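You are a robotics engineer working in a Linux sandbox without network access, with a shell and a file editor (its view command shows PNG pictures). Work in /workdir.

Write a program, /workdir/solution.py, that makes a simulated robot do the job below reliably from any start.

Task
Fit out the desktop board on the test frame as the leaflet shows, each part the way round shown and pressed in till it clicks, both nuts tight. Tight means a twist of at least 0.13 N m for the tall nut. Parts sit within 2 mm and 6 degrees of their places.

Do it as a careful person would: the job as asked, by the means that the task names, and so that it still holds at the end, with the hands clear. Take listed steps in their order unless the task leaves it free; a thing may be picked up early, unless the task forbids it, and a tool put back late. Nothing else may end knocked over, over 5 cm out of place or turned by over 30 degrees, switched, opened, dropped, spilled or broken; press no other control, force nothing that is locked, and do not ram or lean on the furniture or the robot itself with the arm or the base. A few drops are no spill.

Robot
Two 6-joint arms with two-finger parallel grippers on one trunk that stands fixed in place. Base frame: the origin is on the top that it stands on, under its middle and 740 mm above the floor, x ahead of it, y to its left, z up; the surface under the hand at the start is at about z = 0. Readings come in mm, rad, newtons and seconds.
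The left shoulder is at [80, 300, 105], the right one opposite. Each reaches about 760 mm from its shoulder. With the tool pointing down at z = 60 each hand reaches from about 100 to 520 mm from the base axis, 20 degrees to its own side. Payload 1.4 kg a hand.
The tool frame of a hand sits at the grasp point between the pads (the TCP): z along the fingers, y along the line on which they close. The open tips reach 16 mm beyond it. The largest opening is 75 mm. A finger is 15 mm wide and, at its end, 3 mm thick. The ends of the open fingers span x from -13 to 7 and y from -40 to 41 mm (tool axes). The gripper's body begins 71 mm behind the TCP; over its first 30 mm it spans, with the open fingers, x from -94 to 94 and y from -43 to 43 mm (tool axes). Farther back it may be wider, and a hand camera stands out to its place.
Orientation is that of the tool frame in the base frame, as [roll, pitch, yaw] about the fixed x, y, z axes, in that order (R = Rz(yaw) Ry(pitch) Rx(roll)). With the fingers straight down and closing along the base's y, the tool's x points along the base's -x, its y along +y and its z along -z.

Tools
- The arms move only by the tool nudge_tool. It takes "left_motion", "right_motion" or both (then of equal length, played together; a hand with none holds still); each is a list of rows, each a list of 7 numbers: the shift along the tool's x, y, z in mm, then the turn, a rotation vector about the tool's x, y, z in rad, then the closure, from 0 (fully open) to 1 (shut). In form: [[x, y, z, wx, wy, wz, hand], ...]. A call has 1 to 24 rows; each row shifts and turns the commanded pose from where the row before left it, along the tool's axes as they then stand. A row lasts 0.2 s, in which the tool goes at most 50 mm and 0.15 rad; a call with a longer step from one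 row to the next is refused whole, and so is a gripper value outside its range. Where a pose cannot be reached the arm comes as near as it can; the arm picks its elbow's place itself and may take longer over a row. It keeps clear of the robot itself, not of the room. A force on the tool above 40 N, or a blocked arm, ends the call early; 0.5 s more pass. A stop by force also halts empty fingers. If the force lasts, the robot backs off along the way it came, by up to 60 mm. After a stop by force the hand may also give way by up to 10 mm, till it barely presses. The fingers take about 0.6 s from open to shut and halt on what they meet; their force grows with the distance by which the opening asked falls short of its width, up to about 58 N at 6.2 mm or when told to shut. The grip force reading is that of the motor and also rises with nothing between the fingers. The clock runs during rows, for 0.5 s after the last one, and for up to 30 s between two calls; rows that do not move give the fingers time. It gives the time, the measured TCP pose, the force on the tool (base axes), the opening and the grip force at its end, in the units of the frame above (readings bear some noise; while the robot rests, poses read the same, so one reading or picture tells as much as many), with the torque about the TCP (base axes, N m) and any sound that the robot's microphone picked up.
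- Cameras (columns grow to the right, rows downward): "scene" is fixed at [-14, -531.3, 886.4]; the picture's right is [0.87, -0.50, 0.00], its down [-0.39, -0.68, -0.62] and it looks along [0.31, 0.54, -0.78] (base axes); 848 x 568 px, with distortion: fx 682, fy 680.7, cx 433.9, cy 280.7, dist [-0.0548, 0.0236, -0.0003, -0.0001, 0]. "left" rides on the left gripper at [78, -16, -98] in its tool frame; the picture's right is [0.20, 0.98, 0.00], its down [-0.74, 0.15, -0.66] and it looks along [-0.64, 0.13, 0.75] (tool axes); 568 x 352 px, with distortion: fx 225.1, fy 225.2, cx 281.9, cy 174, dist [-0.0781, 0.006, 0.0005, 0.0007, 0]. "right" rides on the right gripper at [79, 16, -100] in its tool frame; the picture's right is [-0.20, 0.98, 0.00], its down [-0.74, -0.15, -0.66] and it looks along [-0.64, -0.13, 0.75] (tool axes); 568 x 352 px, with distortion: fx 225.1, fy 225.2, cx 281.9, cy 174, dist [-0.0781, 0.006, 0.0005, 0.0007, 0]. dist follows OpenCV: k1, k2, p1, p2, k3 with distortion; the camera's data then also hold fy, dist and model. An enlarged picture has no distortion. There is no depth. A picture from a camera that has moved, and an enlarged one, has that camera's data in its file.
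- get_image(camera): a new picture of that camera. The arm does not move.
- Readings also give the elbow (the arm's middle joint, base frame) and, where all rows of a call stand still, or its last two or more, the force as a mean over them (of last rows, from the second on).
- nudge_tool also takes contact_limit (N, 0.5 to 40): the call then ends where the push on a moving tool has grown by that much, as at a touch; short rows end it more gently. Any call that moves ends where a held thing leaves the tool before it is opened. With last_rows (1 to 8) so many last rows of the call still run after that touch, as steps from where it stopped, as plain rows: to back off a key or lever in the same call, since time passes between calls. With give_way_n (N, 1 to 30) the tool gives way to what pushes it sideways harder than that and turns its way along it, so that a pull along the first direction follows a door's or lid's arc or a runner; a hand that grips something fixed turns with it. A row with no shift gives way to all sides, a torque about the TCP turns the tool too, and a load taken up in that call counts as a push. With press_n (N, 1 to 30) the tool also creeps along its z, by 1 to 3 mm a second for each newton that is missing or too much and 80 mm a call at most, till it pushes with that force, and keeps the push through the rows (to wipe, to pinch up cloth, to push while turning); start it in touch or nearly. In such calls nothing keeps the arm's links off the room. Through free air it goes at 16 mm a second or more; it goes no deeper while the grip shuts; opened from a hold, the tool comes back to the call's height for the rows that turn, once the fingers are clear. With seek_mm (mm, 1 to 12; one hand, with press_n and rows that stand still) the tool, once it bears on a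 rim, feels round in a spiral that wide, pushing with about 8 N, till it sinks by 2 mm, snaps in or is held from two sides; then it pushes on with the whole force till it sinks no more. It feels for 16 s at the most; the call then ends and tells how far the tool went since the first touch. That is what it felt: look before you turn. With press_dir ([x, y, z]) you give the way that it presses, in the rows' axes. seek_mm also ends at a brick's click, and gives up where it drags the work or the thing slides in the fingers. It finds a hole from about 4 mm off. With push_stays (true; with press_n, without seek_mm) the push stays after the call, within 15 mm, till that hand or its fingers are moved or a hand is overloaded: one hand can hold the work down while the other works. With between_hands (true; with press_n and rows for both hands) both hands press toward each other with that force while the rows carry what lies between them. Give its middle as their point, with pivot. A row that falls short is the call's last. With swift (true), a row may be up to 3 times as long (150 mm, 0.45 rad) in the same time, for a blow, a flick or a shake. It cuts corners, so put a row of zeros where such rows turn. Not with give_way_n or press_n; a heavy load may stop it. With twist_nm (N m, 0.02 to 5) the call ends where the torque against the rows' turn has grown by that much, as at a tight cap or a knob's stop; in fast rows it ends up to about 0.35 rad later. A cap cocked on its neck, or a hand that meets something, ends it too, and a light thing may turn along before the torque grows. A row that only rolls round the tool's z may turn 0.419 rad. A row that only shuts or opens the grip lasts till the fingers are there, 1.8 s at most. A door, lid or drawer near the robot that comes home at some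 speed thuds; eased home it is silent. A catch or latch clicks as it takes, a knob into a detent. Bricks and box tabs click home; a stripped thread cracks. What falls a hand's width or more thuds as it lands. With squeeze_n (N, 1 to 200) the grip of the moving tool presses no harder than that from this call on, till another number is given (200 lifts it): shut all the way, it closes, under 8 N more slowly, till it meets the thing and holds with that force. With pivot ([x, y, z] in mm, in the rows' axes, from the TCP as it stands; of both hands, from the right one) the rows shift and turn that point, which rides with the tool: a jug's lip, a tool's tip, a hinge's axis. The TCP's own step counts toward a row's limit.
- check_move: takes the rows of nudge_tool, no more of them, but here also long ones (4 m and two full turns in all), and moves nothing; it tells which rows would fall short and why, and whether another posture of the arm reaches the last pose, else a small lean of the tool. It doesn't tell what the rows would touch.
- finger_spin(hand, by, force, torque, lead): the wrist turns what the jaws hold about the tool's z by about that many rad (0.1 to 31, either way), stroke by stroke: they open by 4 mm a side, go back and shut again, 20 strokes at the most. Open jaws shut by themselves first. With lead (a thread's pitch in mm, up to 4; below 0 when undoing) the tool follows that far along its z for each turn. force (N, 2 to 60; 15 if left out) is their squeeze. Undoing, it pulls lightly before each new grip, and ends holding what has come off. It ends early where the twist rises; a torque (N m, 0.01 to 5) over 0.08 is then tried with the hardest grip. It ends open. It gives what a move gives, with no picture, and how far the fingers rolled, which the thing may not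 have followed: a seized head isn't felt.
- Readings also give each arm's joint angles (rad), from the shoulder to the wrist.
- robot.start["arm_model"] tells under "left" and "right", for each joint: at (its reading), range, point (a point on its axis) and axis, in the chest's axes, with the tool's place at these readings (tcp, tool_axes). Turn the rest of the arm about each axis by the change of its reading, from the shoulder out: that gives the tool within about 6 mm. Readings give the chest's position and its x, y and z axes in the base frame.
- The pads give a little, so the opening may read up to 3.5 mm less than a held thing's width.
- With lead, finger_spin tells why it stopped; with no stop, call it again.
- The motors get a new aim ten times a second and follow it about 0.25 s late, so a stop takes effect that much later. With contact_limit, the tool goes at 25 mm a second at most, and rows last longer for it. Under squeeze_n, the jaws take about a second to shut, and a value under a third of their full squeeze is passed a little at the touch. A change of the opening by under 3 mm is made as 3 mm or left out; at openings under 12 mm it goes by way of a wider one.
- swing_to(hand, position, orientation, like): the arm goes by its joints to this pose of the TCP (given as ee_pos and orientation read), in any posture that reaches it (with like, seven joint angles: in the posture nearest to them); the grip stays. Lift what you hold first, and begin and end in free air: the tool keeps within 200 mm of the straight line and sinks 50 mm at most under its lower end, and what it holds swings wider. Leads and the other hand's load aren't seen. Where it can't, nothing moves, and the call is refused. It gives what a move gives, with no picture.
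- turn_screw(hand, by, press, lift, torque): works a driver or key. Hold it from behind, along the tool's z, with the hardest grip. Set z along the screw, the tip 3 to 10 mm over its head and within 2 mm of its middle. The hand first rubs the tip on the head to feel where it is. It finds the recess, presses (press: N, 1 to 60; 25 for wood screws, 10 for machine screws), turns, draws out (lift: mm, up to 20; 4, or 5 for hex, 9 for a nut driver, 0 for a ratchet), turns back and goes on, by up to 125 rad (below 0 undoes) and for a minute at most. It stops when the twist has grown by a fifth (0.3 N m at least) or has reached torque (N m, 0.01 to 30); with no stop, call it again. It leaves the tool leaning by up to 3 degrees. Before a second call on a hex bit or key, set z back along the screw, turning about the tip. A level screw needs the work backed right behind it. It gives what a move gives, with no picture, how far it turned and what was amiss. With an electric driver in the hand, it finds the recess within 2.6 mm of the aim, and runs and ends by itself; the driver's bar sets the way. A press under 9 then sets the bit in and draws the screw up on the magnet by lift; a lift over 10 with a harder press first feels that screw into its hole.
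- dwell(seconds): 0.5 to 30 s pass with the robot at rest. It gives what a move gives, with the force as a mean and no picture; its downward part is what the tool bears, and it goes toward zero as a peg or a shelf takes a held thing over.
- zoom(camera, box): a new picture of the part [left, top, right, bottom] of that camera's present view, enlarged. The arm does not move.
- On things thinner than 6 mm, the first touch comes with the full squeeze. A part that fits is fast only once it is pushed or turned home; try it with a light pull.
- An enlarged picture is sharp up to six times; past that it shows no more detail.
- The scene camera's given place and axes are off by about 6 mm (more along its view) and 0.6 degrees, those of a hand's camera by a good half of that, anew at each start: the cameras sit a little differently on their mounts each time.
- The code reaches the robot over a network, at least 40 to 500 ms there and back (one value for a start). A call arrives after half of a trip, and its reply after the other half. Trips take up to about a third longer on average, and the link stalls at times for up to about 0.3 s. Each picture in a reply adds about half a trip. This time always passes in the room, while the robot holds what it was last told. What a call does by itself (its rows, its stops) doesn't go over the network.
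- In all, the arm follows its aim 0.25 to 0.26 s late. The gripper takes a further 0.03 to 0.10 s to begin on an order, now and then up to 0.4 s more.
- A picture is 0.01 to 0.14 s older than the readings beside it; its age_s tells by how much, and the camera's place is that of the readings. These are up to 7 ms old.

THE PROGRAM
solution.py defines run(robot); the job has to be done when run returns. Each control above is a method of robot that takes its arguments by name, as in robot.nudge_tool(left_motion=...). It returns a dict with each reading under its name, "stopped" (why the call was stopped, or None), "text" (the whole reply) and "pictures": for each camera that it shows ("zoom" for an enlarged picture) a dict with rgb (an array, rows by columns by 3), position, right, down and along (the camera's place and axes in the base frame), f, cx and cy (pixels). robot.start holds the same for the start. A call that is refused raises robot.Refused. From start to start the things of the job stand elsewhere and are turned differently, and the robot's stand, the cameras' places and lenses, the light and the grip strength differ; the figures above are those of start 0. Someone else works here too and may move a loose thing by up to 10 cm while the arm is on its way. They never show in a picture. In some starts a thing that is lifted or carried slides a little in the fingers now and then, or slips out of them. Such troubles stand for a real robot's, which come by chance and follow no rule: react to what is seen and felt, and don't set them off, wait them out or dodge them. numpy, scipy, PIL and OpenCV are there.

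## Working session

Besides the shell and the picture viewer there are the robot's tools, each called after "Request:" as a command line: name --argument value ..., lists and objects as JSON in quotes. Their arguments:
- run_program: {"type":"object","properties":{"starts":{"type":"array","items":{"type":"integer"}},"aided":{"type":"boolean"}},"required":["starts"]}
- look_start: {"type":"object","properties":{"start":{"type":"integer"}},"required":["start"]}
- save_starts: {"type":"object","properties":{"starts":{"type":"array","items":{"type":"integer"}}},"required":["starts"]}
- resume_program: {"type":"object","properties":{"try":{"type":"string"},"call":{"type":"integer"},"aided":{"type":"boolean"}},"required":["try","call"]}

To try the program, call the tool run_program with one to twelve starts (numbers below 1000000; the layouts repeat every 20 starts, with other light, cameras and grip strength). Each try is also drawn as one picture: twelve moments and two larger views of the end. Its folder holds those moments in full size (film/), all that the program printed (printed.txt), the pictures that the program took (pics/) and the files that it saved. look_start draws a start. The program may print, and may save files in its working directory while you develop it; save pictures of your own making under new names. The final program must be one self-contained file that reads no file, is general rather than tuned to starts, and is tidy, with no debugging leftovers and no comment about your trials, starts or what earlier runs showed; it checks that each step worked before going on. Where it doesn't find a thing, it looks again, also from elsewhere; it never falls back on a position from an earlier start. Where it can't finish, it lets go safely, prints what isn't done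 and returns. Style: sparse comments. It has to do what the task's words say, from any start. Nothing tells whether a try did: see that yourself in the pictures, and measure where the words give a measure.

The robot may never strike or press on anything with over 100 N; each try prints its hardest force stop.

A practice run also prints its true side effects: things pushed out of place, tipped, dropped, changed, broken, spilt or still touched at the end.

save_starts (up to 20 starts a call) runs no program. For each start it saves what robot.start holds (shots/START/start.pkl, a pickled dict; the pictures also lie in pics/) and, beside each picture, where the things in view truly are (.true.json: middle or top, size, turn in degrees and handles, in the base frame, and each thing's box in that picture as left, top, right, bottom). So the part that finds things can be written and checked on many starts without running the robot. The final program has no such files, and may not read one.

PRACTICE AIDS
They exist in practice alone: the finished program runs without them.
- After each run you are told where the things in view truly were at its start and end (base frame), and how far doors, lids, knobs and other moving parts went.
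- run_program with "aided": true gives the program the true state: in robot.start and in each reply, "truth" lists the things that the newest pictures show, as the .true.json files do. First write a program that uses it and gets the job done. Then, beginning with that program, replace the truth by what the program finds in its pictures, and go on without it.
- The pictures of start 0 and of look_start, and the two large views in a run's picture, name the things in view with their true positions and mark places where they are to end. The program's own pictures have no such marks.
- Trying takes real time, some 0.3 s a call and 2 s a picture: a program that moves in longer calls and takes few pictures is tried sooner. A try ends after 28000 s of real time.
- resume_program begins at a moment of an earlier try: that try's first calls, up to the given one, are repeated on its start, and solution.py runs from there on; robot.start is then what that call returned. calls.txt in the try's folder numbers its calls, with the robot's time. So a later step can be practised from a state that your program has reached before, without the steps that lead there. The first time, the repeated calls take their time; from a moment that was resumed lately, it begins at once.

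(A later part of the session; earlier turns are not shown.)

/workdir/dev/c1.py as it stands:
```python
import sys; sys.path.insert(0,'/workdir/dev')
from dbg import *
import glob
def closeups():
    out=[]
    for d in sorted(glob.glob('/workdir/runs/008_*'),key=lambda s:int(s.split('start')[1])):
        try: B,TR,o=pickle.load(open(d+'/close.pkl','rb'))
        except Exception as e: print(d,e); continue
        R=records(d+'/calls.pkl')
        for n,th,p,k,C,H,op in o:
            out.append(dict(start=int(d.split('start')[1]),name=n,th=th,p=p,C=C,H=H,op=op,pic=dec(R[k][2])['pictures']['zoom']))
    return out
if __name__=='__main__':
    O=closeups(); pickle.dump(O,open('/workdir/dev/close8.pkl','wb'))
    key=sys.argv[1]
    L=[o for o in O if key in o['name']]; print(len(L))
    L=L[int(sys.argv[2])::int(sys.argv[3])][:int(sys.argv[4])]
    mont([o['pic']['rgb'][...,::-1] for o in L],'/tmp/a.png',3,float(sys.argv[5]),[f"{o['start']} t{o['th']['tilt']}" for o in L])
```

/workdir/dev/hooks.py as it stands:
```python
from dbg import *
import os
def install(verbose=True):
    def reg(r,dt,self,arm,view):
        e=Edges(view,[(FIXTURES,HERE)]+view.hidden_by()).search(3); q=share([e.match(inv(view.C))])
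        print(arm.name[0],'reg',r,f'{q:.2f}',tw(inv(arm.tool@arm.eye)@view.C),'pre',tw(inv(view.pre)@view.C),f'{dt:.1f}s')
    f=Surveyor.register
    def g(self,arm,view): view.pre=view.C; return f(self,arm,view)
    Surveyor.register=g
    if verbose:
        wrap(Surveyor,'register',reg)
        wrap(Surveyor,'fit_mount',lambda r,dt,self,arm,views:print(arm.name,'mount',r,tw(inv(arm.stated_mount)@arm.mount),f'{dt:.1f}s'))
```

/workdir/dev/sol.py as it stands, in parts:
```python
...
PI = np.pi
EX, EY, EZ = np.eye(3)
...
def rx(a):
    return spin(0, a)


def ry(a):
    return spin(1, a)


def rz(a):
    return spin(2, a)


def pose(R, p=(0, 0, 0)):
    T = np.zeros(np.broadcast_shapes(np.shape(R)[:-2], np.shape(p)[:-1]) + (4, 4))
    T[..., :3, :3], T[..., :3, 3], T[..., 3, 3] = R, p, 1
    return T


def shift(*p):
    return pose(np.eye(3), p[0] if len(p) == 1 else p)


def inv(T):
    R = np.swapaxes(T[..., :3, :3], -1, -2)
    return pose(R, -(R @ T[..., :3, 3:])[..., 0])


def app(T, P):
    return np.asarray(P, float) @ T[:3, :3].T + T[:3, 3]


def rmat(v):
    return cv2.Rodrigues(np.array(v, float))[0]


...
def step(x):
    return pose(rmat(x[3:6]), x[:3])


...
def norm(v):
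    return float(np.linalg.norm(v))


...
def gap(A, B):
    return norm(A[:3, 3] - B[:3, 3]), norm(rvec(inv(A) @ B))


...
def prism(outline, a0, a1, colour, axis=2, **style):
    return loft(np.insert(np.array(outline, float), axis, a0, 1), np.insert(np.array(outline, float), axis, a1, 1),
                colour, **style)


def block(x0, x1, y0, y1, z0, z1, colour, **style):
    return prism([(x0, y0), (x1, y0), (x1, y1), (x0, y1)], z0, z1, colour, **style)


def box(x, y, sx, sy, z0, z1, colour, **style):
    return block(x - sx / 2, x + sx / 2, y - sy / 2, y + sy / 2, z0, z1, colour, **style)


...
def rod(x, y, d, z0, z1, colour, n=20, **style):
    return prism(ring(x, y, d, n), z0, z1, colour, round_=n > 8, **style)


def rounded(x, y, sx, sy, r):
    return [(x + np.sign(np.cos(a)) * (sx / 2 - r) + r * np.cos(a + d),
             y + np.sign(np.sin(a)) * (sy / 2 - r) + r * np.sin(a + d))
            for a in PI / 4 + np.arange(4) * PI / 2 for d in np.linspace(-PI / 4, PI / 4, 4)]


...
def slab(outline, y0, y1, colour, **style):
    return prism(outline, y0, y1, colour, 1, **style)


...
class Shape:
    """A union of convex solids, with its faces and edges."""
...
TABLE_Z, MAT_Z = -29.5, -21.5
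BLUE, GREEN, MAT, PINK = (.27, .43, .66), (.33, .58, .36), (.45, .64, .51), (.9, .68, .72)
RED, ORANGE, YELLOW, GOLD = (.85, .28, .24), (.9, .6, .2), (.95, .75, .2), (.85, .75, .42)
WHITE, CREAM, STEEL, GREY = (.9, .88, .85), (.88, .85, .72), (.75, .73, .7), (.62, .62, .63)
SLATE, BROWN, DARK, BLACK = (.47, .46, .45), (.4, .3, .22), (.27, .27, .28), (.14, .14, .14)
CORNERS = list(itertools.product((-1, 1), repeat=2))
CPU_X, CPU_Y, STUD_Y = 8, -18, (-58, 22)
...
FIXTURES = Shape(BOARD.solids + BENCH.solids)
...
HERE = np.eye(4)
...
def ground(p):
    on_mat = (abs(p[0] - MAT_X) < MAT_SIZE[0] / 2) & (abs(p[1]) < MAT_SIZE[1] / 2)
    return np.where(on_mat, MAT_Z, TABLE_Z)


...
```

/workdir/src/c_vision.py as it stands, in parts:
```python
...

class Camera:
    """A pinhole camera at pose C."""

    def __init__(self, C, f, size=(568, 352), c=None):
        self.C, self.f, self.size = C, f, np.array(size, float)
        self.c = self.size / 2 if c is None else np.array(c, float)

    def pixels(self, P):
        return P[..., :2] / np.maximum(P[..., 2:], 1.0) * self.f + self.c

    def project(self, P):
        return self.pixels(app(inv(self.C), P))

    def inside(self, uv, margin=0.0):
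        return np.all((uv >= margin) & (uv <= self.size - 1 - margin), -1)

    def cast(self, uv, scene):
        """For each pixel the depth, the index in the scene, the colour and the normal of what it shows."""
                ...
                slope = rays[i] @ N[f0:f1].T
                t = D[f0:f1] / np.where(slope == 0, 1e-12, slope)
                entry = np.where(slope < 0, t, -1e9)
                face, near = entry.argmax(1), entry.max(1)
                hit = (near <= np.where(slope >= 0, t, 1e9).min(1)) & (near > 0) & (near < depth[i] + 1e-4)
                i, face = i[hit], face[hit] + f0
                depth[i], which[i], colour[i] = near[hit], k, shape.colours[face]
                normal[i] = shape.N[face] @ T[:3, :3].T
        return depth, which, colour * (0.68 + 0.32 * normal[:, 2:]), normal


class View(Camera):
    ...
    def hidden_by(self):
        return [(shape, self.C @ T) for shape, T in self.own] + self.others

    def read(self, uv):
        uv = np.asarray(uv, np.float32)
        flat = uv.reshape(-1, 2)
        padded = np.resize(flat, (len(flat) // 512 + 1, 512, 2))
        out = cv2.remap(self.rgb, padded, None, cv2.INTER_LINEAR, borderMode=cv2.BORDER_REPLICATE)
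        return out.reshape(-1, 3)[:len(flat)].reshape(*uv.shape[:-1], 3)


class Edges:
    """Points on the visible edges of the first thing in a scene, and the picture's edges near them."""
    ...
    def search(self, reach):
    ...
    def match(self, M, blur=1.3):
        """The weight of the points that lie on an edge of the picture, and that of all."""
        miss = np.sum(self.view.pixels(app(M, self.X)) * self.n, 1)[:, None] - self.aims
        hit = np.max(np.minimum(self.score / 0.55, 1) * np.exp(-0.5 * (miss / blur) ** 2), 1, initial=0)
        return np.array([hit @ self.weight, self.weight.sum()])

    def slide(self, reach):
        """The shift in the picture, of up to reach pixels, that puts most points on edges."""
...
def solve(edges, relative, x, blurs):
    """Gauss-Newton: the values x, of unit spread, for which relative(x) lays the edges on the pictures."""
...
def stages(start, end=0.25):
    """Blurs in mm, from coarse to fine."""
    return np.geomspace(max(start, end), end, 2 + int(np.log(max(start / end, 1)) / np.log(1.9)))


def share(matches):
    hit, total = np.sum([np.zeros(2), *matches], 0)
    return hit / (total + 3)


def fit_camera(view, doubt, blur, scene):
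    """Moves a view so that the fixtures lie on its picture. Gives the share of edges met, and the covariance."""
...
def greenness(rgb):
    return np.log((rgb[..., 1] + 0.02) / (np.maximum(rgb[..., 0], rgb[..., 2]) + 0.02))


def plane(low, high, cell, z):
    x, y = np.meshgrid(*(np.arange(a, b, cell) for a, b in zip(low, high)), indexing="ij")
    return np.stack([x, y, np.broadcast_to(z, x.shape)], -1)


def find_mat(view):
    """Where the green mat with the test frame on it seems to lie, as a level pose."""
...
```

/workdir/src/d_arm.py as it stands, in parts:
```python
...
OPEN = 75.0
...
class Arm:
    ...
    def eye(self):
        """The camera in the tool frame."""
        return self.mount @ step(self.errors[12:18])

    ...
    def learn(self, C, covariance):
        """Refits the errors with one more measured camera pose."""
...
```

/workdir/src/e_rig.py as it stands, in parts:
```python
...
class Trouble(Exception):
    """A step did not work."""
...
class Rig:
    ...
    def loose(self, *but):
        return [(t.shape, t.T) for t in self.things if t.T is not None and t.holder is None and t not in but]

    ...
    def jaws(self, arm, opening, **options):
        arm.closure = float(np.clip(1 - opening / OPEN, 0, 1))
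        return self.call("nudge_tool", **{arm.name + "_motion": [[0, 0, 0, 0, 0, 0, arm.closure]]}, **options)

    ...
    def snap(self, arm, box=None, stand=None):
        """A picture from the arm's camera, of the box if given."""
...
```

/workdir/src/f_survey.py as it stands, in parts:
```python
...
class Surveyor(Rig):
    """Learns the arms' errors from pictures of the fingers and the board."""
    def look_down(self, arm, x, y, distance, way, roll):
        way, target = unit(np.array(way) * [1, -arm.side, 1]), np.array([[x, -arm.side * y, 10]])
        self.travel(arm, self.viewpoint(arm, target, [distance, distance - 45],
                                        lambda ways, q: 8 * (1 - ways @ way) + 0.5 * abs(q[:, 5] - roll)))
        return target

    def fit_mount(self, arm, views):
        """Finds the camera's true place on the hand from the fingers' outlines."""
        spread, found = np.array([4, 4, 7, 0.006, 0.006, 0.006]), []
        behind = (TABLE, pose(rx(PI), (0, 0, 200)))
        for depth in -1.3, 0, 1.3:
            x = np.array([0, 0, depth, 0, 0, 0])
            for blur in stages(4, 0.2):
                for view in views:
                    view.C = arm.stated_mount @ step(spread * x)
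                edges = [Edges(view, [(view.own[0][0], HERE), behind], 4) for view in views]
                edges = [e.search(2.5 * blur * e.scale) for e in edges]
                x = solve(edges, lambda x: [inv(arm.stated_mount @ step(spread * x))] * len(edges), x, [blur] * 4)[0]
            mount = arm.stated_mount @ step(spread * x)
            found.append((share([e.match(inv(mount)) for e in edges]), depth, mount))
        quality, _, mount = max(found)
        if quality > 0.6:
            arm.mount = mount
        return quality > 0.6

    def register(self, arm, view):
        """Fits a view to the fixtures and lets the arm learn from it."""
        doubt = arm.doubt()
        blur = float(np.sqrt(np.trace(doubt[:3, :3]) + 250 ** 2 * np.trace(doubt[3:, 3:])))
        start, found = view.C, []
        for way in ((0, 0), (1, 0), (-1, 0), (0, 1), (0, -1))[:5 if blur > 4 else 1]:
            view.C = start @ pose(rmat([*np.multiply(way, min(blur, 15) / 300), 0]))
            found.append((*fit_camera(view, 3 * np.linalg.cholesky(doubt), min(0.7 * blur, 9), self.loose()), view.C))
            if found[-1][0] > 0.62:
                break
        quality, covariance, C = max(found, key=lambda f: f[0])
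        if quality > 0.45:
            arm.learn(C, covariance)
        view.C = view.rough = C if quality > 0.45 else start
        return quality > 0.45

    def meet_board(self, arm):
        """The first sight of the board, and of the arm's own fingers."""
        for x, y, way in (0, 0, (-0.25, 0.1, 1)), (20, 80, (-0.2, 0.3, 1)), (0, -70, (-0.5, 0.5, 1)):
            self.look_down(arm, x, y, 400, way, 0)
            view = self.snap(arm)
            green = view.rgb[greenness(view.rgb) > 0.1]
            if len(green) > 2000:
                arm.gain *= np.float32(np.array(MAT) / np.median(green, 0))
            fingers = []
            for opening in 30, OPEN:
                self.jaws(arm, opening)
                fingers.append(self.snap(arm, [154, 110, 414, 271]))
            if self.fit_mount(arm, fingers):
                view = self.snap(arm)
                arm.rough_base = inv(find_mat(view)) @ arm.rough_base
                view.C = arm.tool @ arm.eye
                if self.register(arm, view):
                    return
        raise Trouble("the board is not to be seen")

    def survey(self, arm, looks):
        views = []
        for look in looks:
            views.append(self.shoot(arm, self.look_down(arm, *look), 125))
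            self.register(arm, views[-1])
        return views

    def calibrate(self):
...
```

View /tmp/a.png

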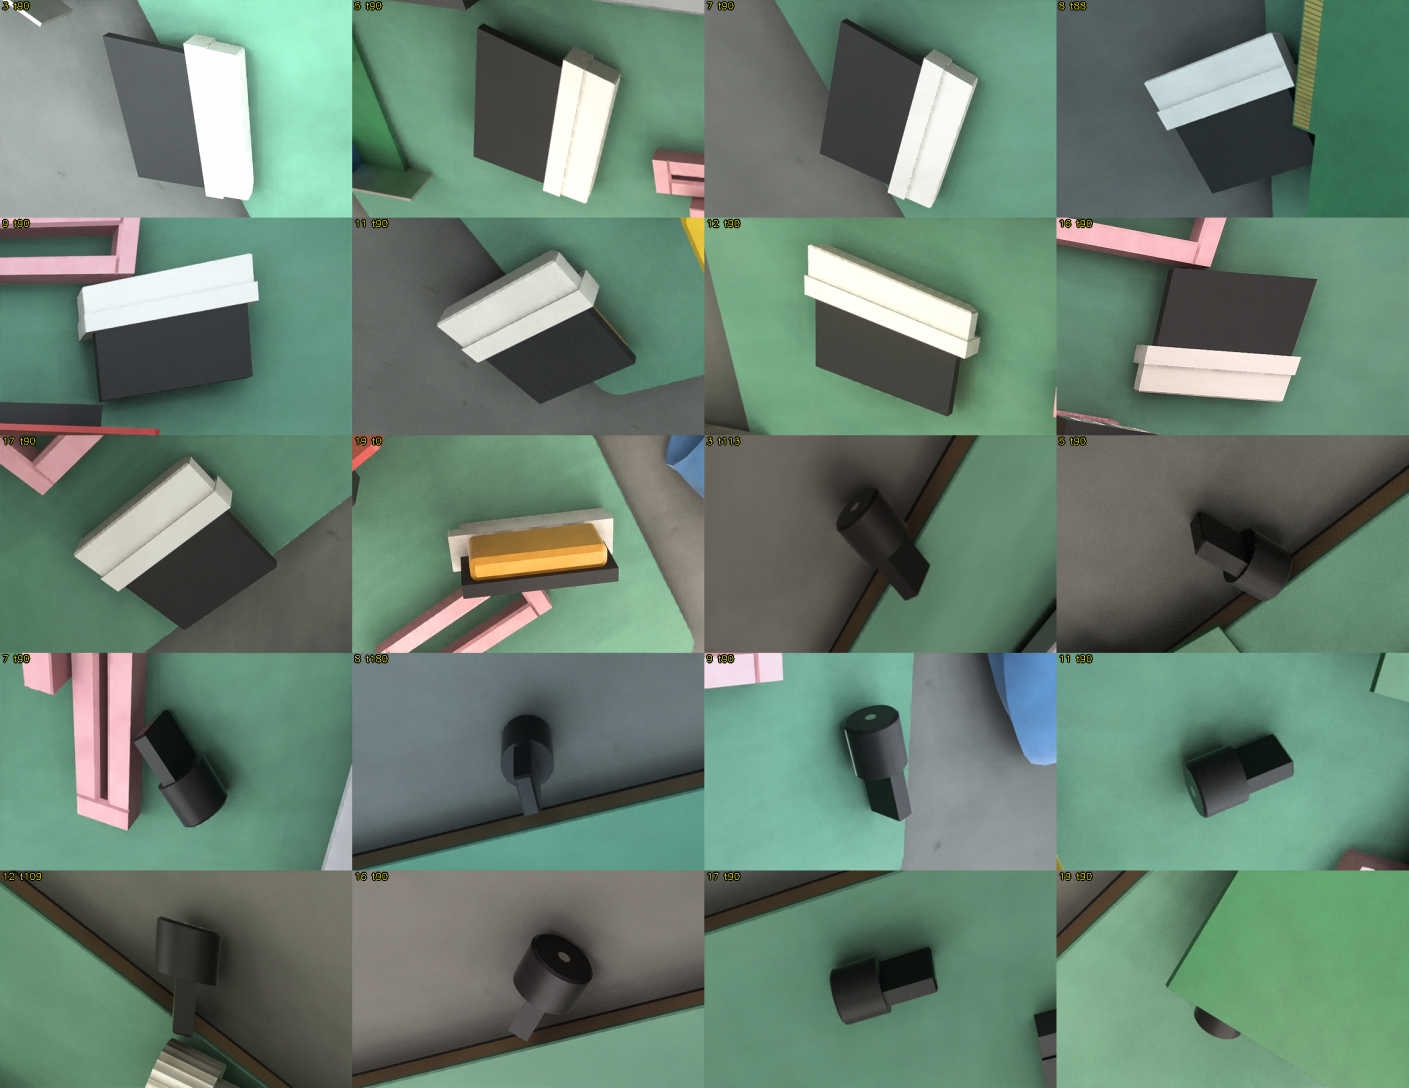

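```bash
cd /workdir
git init -q 2>/dev/null; cat > .gitignore <<'E'
runs
shots
pics
start0
*.pkl
__pycache__
E
git add -A >/dev/null 2>&1; git -c user.name=a -c user.email=a@b commit -qm "survey" 2>&1 | tail -1
cd src && git mv f_survey.py h_survey.py; git mv e_rig.py g_rig.py; git mv d_arm.py f_arm.py; git mv c_vision.py d_vision.py; ls
cat > c_parts.py <<'E'


# ---------------------------------------------------------------- parts
# A part's frame has the axes that it has when fitted, and sits at the middle of its foot.

UP, DOWN, FACES, ENDS = np.eye(3), rx(PI), [rx(PI / 2), rx(-PI / 2)], [ry(PI / 2), ry(-PI / 2)]


def processor_model():
    a = 18.75
    return (prism([(-a, -a), (a, -a), (a, a), (6 - a, a), (-a, a - 6)], 0, 1.1, GREEN)
            + prism([(6 - a, a), (-a, a - 6), (-a, a - 10.5), (10.5 - a, a)], 1.1, 1.15, ORANGE)
            + prism(rounded(0, 0, 27.5, 27.5, 3.2), 1.1, 4, WHITE, round_=True))


def cooler_model():
    solids = box(0, 0, 54, 54, 0, 30.2, STEEL, top=GREY) + box(0, 0, 16.2, 94, 1, 3.2, STEEL)
    for y in -40, 40:
        solids += rod(0, y, 4.9, 3.2, 3.25, DARK, 12)
    for u, v in CORNERS:
        solids += box(22.6 * u, 26.1 * v, 8.6, 1.6, 30.2, 34, DARK) + box(26.1 * u, 22.6 * v, 1.6, 8.6, 30.2, 34, DARK)
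    return solids


def nut_model():
    return rod(0, 0, 11, 0, 32, STEEL) + rod(0, 0, 17.5, 32, 44, STEEL) + rod(0, 0, 4.6, -0.05, 44.05, DARK, 12)


def fan_model():
    return (prism(rounded(0, 0, 50, 50, 3.2), 0, 15, BLACK, round_=True) + rod(0, 0, 46.8, 15, 15.03, BLACK, 28)
            + rod(0, 0, 18.7, 15, 15.06, RED))


def memory_model():
    return (box(0, 0, 1.3, 133, 0, 31, GREEN) + box(0, 0, 6.6, 126, 7.3, 32, RED)
            + box(0, 37, 5.5, 38.2, 32, 32.05, WHITE) + box(0, 37, 6.7, 38.2, 13.2, 27.1, WHITE))


def power_model():
    return (box(0, 0, 50.9, 8.6, 0, 9.3, WHITE) + box(0, 0, 52.3, 10.8, 9.3, 15, WHITE)
            + block(-23.1, 23.1, -5.2, -1.2, 15, 38, BLACK) + block(-19.1, 19.1, -1.2, 5, 15.3, 36.6, ORANGE))


def boot_model():
    return box(0, 0, 4.5, 12, 0, 11.2, STEEL) + prism(rounded(0, 0, 9.1, 18.3, 3.5), 11.2, 48, YELLOW, round_=True)


def beeper_model():
    return box(0, 0, 4, 9.6, 0, 12.3, BLACK) + rod(0, 0, 12, 12.3, 23, BLACK)


def graphics_model():
    return (block(-42, 30.5, -0.8, 0.8, 0, 7, GOLD) + block(32.5, 42, -0.8, 0.8, 0, 7, GOLD)
            + box(0, 0, 84, 1.6, 7, 9, GREEN) + block(-70, 70, -0.8, 0.8, 9, 62, GREEN)
            + block(-45, 27, -11, -0.8, 16, 58, BLACK) + block(60, 70, -8, -0.8, 22, 50, BLUE)
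            + block(70, 71.2, -15.4, 1.6, 7.7, 68, STEEL))


def tester_model():
    return (box(0, 0, 24, 1.6, 0, 7.4, GOLD) + slab(rounded(-2.7, 31.7, 55.8, 48.6, 2), -0.8, 0.8, RED, round_=True)
            + block(-16.7, 11.1, -7.2, -0.8, 34.3, 53.7, BLACK) + block(-12.7, 7.4, -2.3, -0.8, 8, 28.2, BLACK))


class Part:
    """A thing to fit. It looks alike when turned about z by one of its turns; rests are the ways it may lie."""

    def __init__(self, name, solids, seat, rests, turns=1):
        self.name, self.shape, self.seat, self.rests, self.turns = name, Shape(solids), shift(*seat), rests, turns
        self.T = self.holder = self.in_hand = None
        self.done = False


def all_parts():
    return [
        Part("processor", processor_model(), (CPU_X, CPU_Y, 4), [UP]),
        Part("cooler", cooler_model(), (CPU_X, CPU_Y, 8), [UP], 2),
        *(Part("nut", nut_model(), (CPU_X, y, 11.2), [ry(1.5), ry(1.75), UP, DOWN], 20) for y in STUD_Y),
        Part("fan", fan_model(), (CPU_X, CPU_Y, 38.2), [UP], 4),
        *(Part("memory stick", memory_model(), (x, -24, 1), [UP] + ENDS) for x in (-46, -71)),
        Part("power module", power_model(), (30, -90, 2), [UP] + FACES),
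        Part("boot stick", boot_model(), (68, -38, 2), [UP, ENDS[0]], 2),
        Part("beeper", beeper_model(), (68, 25, 1), [ry(PI / 2) @ rz(k * PI / 4) for k in range(4)] + [UP, DOWN], 2),
        Part("graphics card", graphics_model(), (8, 66, 2), [UP] + FACES),
        Part("test card", tester_model(), (38, 92, 2), [UP] + FACES)]
E
cat > e_find.py <<'E'


# ---------------------------------------------------------------- finding parts

def alike(rgb, colour):
    """How well pixels pass for a colour, from 0 to 1."""
    d = np.log(rgb + 0.08) - np.log(np.asarray(colour, np.float32) + 0.08)
    light = (d[..., 0] + d[..., 1] + d[..., 2]) / 3
    tint = d[..., 0] ** 2 + d[..., 1] ** 2 + d[..., 2] ** 2 - 3 * light ** 2
    vivid = float(np.ptp(colour))
    return 1 / (1 + light ** 2 / 0.2 + tint / (0.02 + 0.35 * vivid ** 2)) ** 1.5


def spread_of(T, move, lift, lean, turn):
    """The spread of a pose, along and about level and upright axes."""
    return np.kron(np.eye(2), T[:3, :3].T) * [move, move, lift, lean, lean, turn]


class Fit:
    """A shape's pose T, fitted to views together with their own poses.

    With anchor, the views are also laid on the fixtures. A held shape moves with the camera of the stand rider.
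    """

    def __init__(self, shape, T, spread, views, scene, blur, anchor=False, rider=None, finest=0.25):
        self.shape, self.views, self.scene = shape, views, scene
        stands = {view.stand: view for view in views}
        centre = shift(shape.centre)

        def poses(x):
            moves = {stand: view.rough @ step(view.doubt @ x[6 * k + 6:6 * k + 12]) @ inv(view.rough)
                     for k, (stand, view) in enumerate(stands.items())}
            part = moves.get(rider, HERE) @ T @ centre @ step(spread @ x[:6]) @ inv(centre)
            return part, [moves[view.stand] @ view.rough for view in views]

        def relative(x):
            part, cameras = poses(x)
            back = inv(np.array(cameras))
            return np.concatenate([back @ part, back][:1 + anchor])

        def settle(x):
            self.T, cameras = poses(x)
            for view, C in zip(views, cameras):
                view.C = C

        x = np.zeros(6 + 6 * len(stands))
        for b in stages(blur, finest):
            settle(x)
            edges = [Edges(view, self.stack(view), 4, 400) for view in views]
            if anchor:
                edges += [Edges(view, self.stack(view, 1), 6, 400) for view in views]
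            x, covariance = solve([e.search(2.5 * b * e.scale) for e in edges], relative, x, [b, b, 0.8 * b, 0.6 * b])
        settle(x)
        matches = [e.match(M) for e, M in zip(edges, relative(x))]
        self.edges, self.anchored = share(matches[:len(views)]), share(matches[len(views):])
        self.spread = spread @ np.linalg.cholesky(covariance[:6, :6])
        self.colours = self.colour_share()
        self.quality = self.edges * self.colours ** 0.5

    def stack(self, view, first=0):
        things = [(self.shape, self.T), (FIXTURES, HERE)]
        return [things[first], things[1 - first]] + self.scene + view.hidden_by()

    def colour_share(self):
        """How well the pictures show the shape's colours, small patches counting nearly as much as large ones."""
        scores, tints = [np.zeros(0)], [np.zeros((0, 3))]
        for view in self.views:
            corners = np.clip(view.project(app(self.T, self.shape.V)), 0, view.size - 1)
            uv = np.stack(np.meshgrid(*np.linspace(corners.min(0), corners.max(0), 44).T), -1).reshape(-1, 2)
            _, which, colour, normal = view.cast(uv, self.stack(view))
            shown = (which == 0) & view.inside(uv, 2)
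            tints.append(np.round(colour / shading(normal), 2)[shown])
            scores.append(view.read(uv[shown]) / shading(normal[shown]))
        tints, rgb = np.vstack(tints), np.vstack(scores[1:])
        patches = [(np.mean(alike(rgb[i], tint)), i.sum() ** 0.4) for tint in np.unique(tints, axis=0)
                   if (i := np.all(tints == tint, 1)).sum() > 3]
        return float(np.average(np.array(patches)[:, 0], weights=np.array(patches)[:, 1])) if patches else 0.0


class Relief:
    """Maps of edges and colours at a stack of heights over the bench, from views taken from above."""
    CELL, LAYER, LAYERS, BINS = 2.0, 3.0, 23, 6
    PALETTE = np.array([GREEN, ORANGE, WHITE, STEEL, BLACK, RED, YELLOW, GOLD, BLUE], np.float32)

    def __init__(self, views, low, high):
        self.P = plane(low, high, self.CELL, 0).astype(np.float32)
        self.P[..., 2] = cv2.GaussianBlur(ground(np.moveaxis(self.P, -1, 0)), (0, 0), 6)
        self.views, self.layers = views, {}
        self.sources = [self.source(view) for view in views]

    @staticmethod
    def source(view):
        """The picture, smoothed to the maps' grain, and how much each pixel counts."""
        uv = np.stack(np.meshgrid(*(np.arange(0, n, 8.0) for n in view.size)), -1)
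        rays = np.insert((uv - view.c) / view.f, 2, 1, -1) @ view.C[:3, :3].T
        steep = np.clip(-rays[..., 2] / np.linalg.norm(rays, axis=-1), 0, 1)
        clear = (view.cast(uv.reshape(-1, 2), view.hidden_by())[1] < 0).reshape(steep.shape)
        clear = cv2.erode(clear.astype(np.uint8), np.ones((3, 3)), borderValue=0)
        weight = cv2.resize((clear * steep ** 6).astype(np.float32), view.rgb.shape[1::-1])
        return np.dstack([cv2.GaussianBlur(view.rgb, (0, 0), 0.5 * view.f / (view.C[2, 3] - MAT_Z)), weight])

    def layer(self, k):
        if k not in self.layers:
            total = np.zeros((self.BINS + len(self.PALETTE), *self.P.shape[:2]), np.float32)
            weights = np.full(self.P.shape[:2], 0.02, np.float32)
            for view, source in zip(self.views, self.sources):
                uv = view.project(self.P + k * self.LAYER * EZ).astype(np.float32)
                flat = cv2.remap(source, uv, None, cv2.INTER_LINEAR)
                j, i, m, n = cv2.boundingRect(np.uint8(flat[..., 3] > 0.02))
                if min(m, n) > 3:
                    window = np.s_[..., i:i + n, j:j + m]
                    rgb, weight = flat[i:i + n, j:j + m, :3], flat[window[1:] + (3,)]
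                    total[window] += weight * np.array(self.edge_maps(rgb) + [alike(rgb, c) for c in self.PALETTE])
                    weights[window] += weight
            self.layers[k] = np.uint8(255 * total / weights)
        return self.layers[k]

    def edge_maps(self, rgb):
        gx, gy = (cv2.Sobel(np.log(rgb + 0.08), -1, 1 - k, k, scale=0.25) for k in (1, 0))
        xx, xy, yy = (np.einsum("ijc,ijc->ij", a, b) for a, b in ((gx, gx), (gx, gy), (gy, gy)))
        total = xx + yy + 1e-9
        strength = total / (total + 0.03)
        return [strength * ((xx * c * c + 2 * xy * c * s + yy * s * s) / total) ** 3
                for c, s in rz(np.arange(self.BINS) * PI / self.BINS)[:, :2, 0].astype(np.float32)]

    def pattern(self, shape, T):
        """What a lying shape shows from above: edge points with directions, and coloured points, with weights."""
        size = int(4 * shape.radius) + 20
        camera = Camera(pose(DOWN, (0, 0, 2000)), 4000, (size, size))
        edges = Edges(camera, [(shape, T)], 3 + shape.radius / 6)
        uv = plane((0, 0), (size, size), 2 + shape.radius / 6, 0)[..., :2].reshape(-1, 2)
        depth, which, colour, normal = camera.cast(uv, [(shape, T)])
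        P = app(camera.C, np.c_[(uv - camera.c) / camera.f, np.ones(len(uv))] * depth[:, None])[which == 0]
        tint = np.linalg.norm((colour / shading(normal))[which == 0, None] - self.PALETTE, axis=-1).argmin(1)
        patches = [np.flatnonzero(tint == k) for k in np.unique(tint)]
        i = np.concatenate([i[np.linspace(0, len(i) - 1, int(2 * len(i) ** 0.4)).astype(int)] for i in patches])
        j = np.searchsorted(np.cumsum(edges.weight), np.linspace(0, 0.999, 70) * edges.weight.sum())
        return app(T, edges.X[j]), np.arctan2(-edges.n[j, 1], edges.n[j, 0]), P[i], tint[i] + self.BINS

    def mean(self, P, channels):
        """The mean of the maps at points P, for each place of their origin."""
        total = np.zeros(self.P.shape[:2], np.uint16)
        rows, columns = total.shape
        for (i, j, k), channel in zip(np.rint(P / [self.CELL, self.CELL, self.LAYER]).astype(int), channels):
            if abs(i) < rows and abs(j) < columns:
                total[max(-i, 0):rows - max(i, 0), max(-j, 0):columns - max(j, 0)] += self.layer(
                    min(k, self.LAYERS))[channel, max(i, 0):rows - max(-i, 0), max(j, 0):columns - max(-j, 0)]
        return total / np.float32(255 * len(P))

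    def guesses(self, part, allowed, count):
        """The likeliest poses of a part whose middle lies where allowed."""
        found, shape = [], part.shape
        for rest, lift in itertools.product(part.rests, part.lifts):
            T = pose(rest, -rest @ shape.centre)
            T[2, 3] += lift - app(T, shape.V)[:, 2].min()
            X, directions, P, tints = self.pattern(shape, T)
            span = 2 * PI / (part.turns if abs(rest[2, 2]) > 0.99 else 1)
            n = int(span * np.max(np.linalg.norm(X[:, :2], axis=1)) / 4.5) + 1
            for yaw in np.arange(n) * span / n:
                bins = np.rint((directions + yaw) * self.BINS / PI).astype(int) % self.BINS
                score = self.mean(X @ rz(-yaw), bins) * self.mean(P @ rz(-yaw), tints) * allowed
                for _ in range(3):
                    _, best, _, (j, i) = cv2.minMaxLoc(score)
                    found.append((best, pose(rz(yaw), self.P[i, j]) @ T))
                    cv2.circle(score, (j, i), 8, 0, -1)
        kept = []
        for best, T in sorted(found, key=lambda f: -f[0]):
            near = [gap(T @ shift(shape.centre), K @ shift(shape.centre)) for _, K in kept]
            near = [turn for distance, turn in near if distance < 12]
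            if len(kept) < count and len(near) < 3 and min(near, default=PI) > 0.6:
                kept.append((best, T))
        return kept
E
python3 - <<'E'
import re
s=open('d_vision.py').read()
s=s.replace('''        return depth, which, colour * (0.68 + 0.32 * normal[:, 2:]), normal''','''        return depth, which, colour * shading(normal), normal''')
s=s.replace('''class Camera:
''','''def shading(normals):
    return 0.68 + 0.32 * normals[:, 2:]


class Camera:
''')
open('d_vision.py','w').write(s)
s=open('c_parts.py').read()
s=s.replace("def __init__(self, name, solids, seat, rests, turns=1):","def __init__(self, name, solids, seat, rests, turns=1, lifts=(0,)):").replace("        self.T = self.holder","        self.lifts = lifts\n        self.T = self.holder").replace("(CPU_X, CPU_Y, 4), [UP])","(CPU_X, CPU_Y, 4), [UP], lifts=(0, 8))")
open('c_parts.py','w').write(s)
s=open('h_survey.py').read()
a=s.index('    def register'); b=s.index('    def survey')
s=s[:a]+'''    def register(self, arm, view):
        """Fits a view to the fixtures and lets the arm learn from it."""
        start, doubt, found = view.C, arm.doubt(), []
        edges = Edges(view, [(FIXTURES, HERE)] + self.loose() + view.hidden_by())
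        slid = edges.slide(22 * edges.scale)[::-1] * [1, -1] / view.f
        for turn in (0, 0), slid, (0.04, 0), (-0.04, 0), (0, 0.04), (0, -0.04):
            blur = float(np.sqrt(np.trace(doubt[:3, :3]) + 250 ** 2 * np.trace(doubt[3:, 3:])))
            view.C = start @ pose(rmat([*turn, 0]))
            found.append((*fit_camera(view, 3 * np.linalg.cholesky(doubt), min(0.7 * blur, 8), self.loose()), view.C))
            if found[-1][0] > 0.66:
                break
            doubt = doubt + np.diag(np.repeat([3, 0.01], 3) ** 2)
        quality, covariance, C = max(found, key=lambda f: f[0])
        if quality > 0.56:
            arm.learn(C, covariance)
        view.C = view.rough = C if quality > 0.56 else start
        return quality > 0.56

    def meet_board(self, arm):
        """The first sight of the board, and of the arm's own fingers."""
        for way in (-0.25, 0.1, 1), (-0.2, 0.4, 1), (-0.6, 0.3, 1), (-0.3, -0.1, 1), (0, 0.7, 1):
            self.look_down(arm, 0, 0, 380, way, 0)
            view = self.snap(arm)
            green = view.rgb[greenness(view.rgb) > 0.1]
            if len(green) > 2000:
                arm.gain *= np.float32(np.array(MAT) / np.median(green, 0))
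            if arm.mount is arm.stated_mount and not self.fit_mount(arm):
                continue
            view = self.snap(arm)
            mat = find_mat(view)
            arm.rough_base = inv(mat) @ arm.rough_base
            view.C = arm.tool @ arm.eye
            if norm(mat[:3, 3]) < 45 and self.register(arm, view):
                return
        raise Trouble("the board is not to be seen")

'''+s[b:]
s=s.replace('''    def fit_mount(self, arm, views):
        """Finds the camera's true place on the hand from the fingers' outlines."""
        spread, found = np.array([4, 4, 7, 0.006, 0.006, 0.006]), []
''','''    def fit_mount(self, arm):
        """Finds the camera's true place on the hand from the fingers' outlines."""
        spread, views, found = np.array([4, 4, 7, 0.006, 0.006, 0.006]), [], []
        for opening in 30, OPEN:
            self.jaws(arm, opening)
            views.append(self.snap(arm, [154, 110, 414, 271]))
''')
open('h_survey.py','w').write(s)
E
cd ..; python3 dev/build.py
cat > solution.py <<'E'
import sys; sys.path.insert(0,'/workdir/dev')
from hooks import *
def run(robot):
    install(False); t=time.time(); robot=Log(robot); r=Surveyor(robot)
    V=r.calibrate()
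    for v in V: v.arm=v.arm.name; v.rgb=v.rgb.astype(np.float16)
    pickle.dump((V,r.left,r.right),open('survey.pkl','wb'))
    print(robot.t,time.time()-t,[len(a.sightings) for a in r.arms])
E
cat > dev/rp2.py <<'E'
import sys; sys.path.insert(0,'/workdir/dev')
from hooks import *
E
```

```text
bash: line 91: git: command not found
a_geom.py
b_models.py
c_vision.py
d_arm.py
e_rig.py
f_survey.pybash: git: command not found
bash: git: command not found
bash: git: command not found
bash: git: command not found
Traceback (most recent call last):
  File "<stdin>", line 2, in <module>
FileNotFoundError: [Errno 2] No such file or directory: 'd_vision.py'
```

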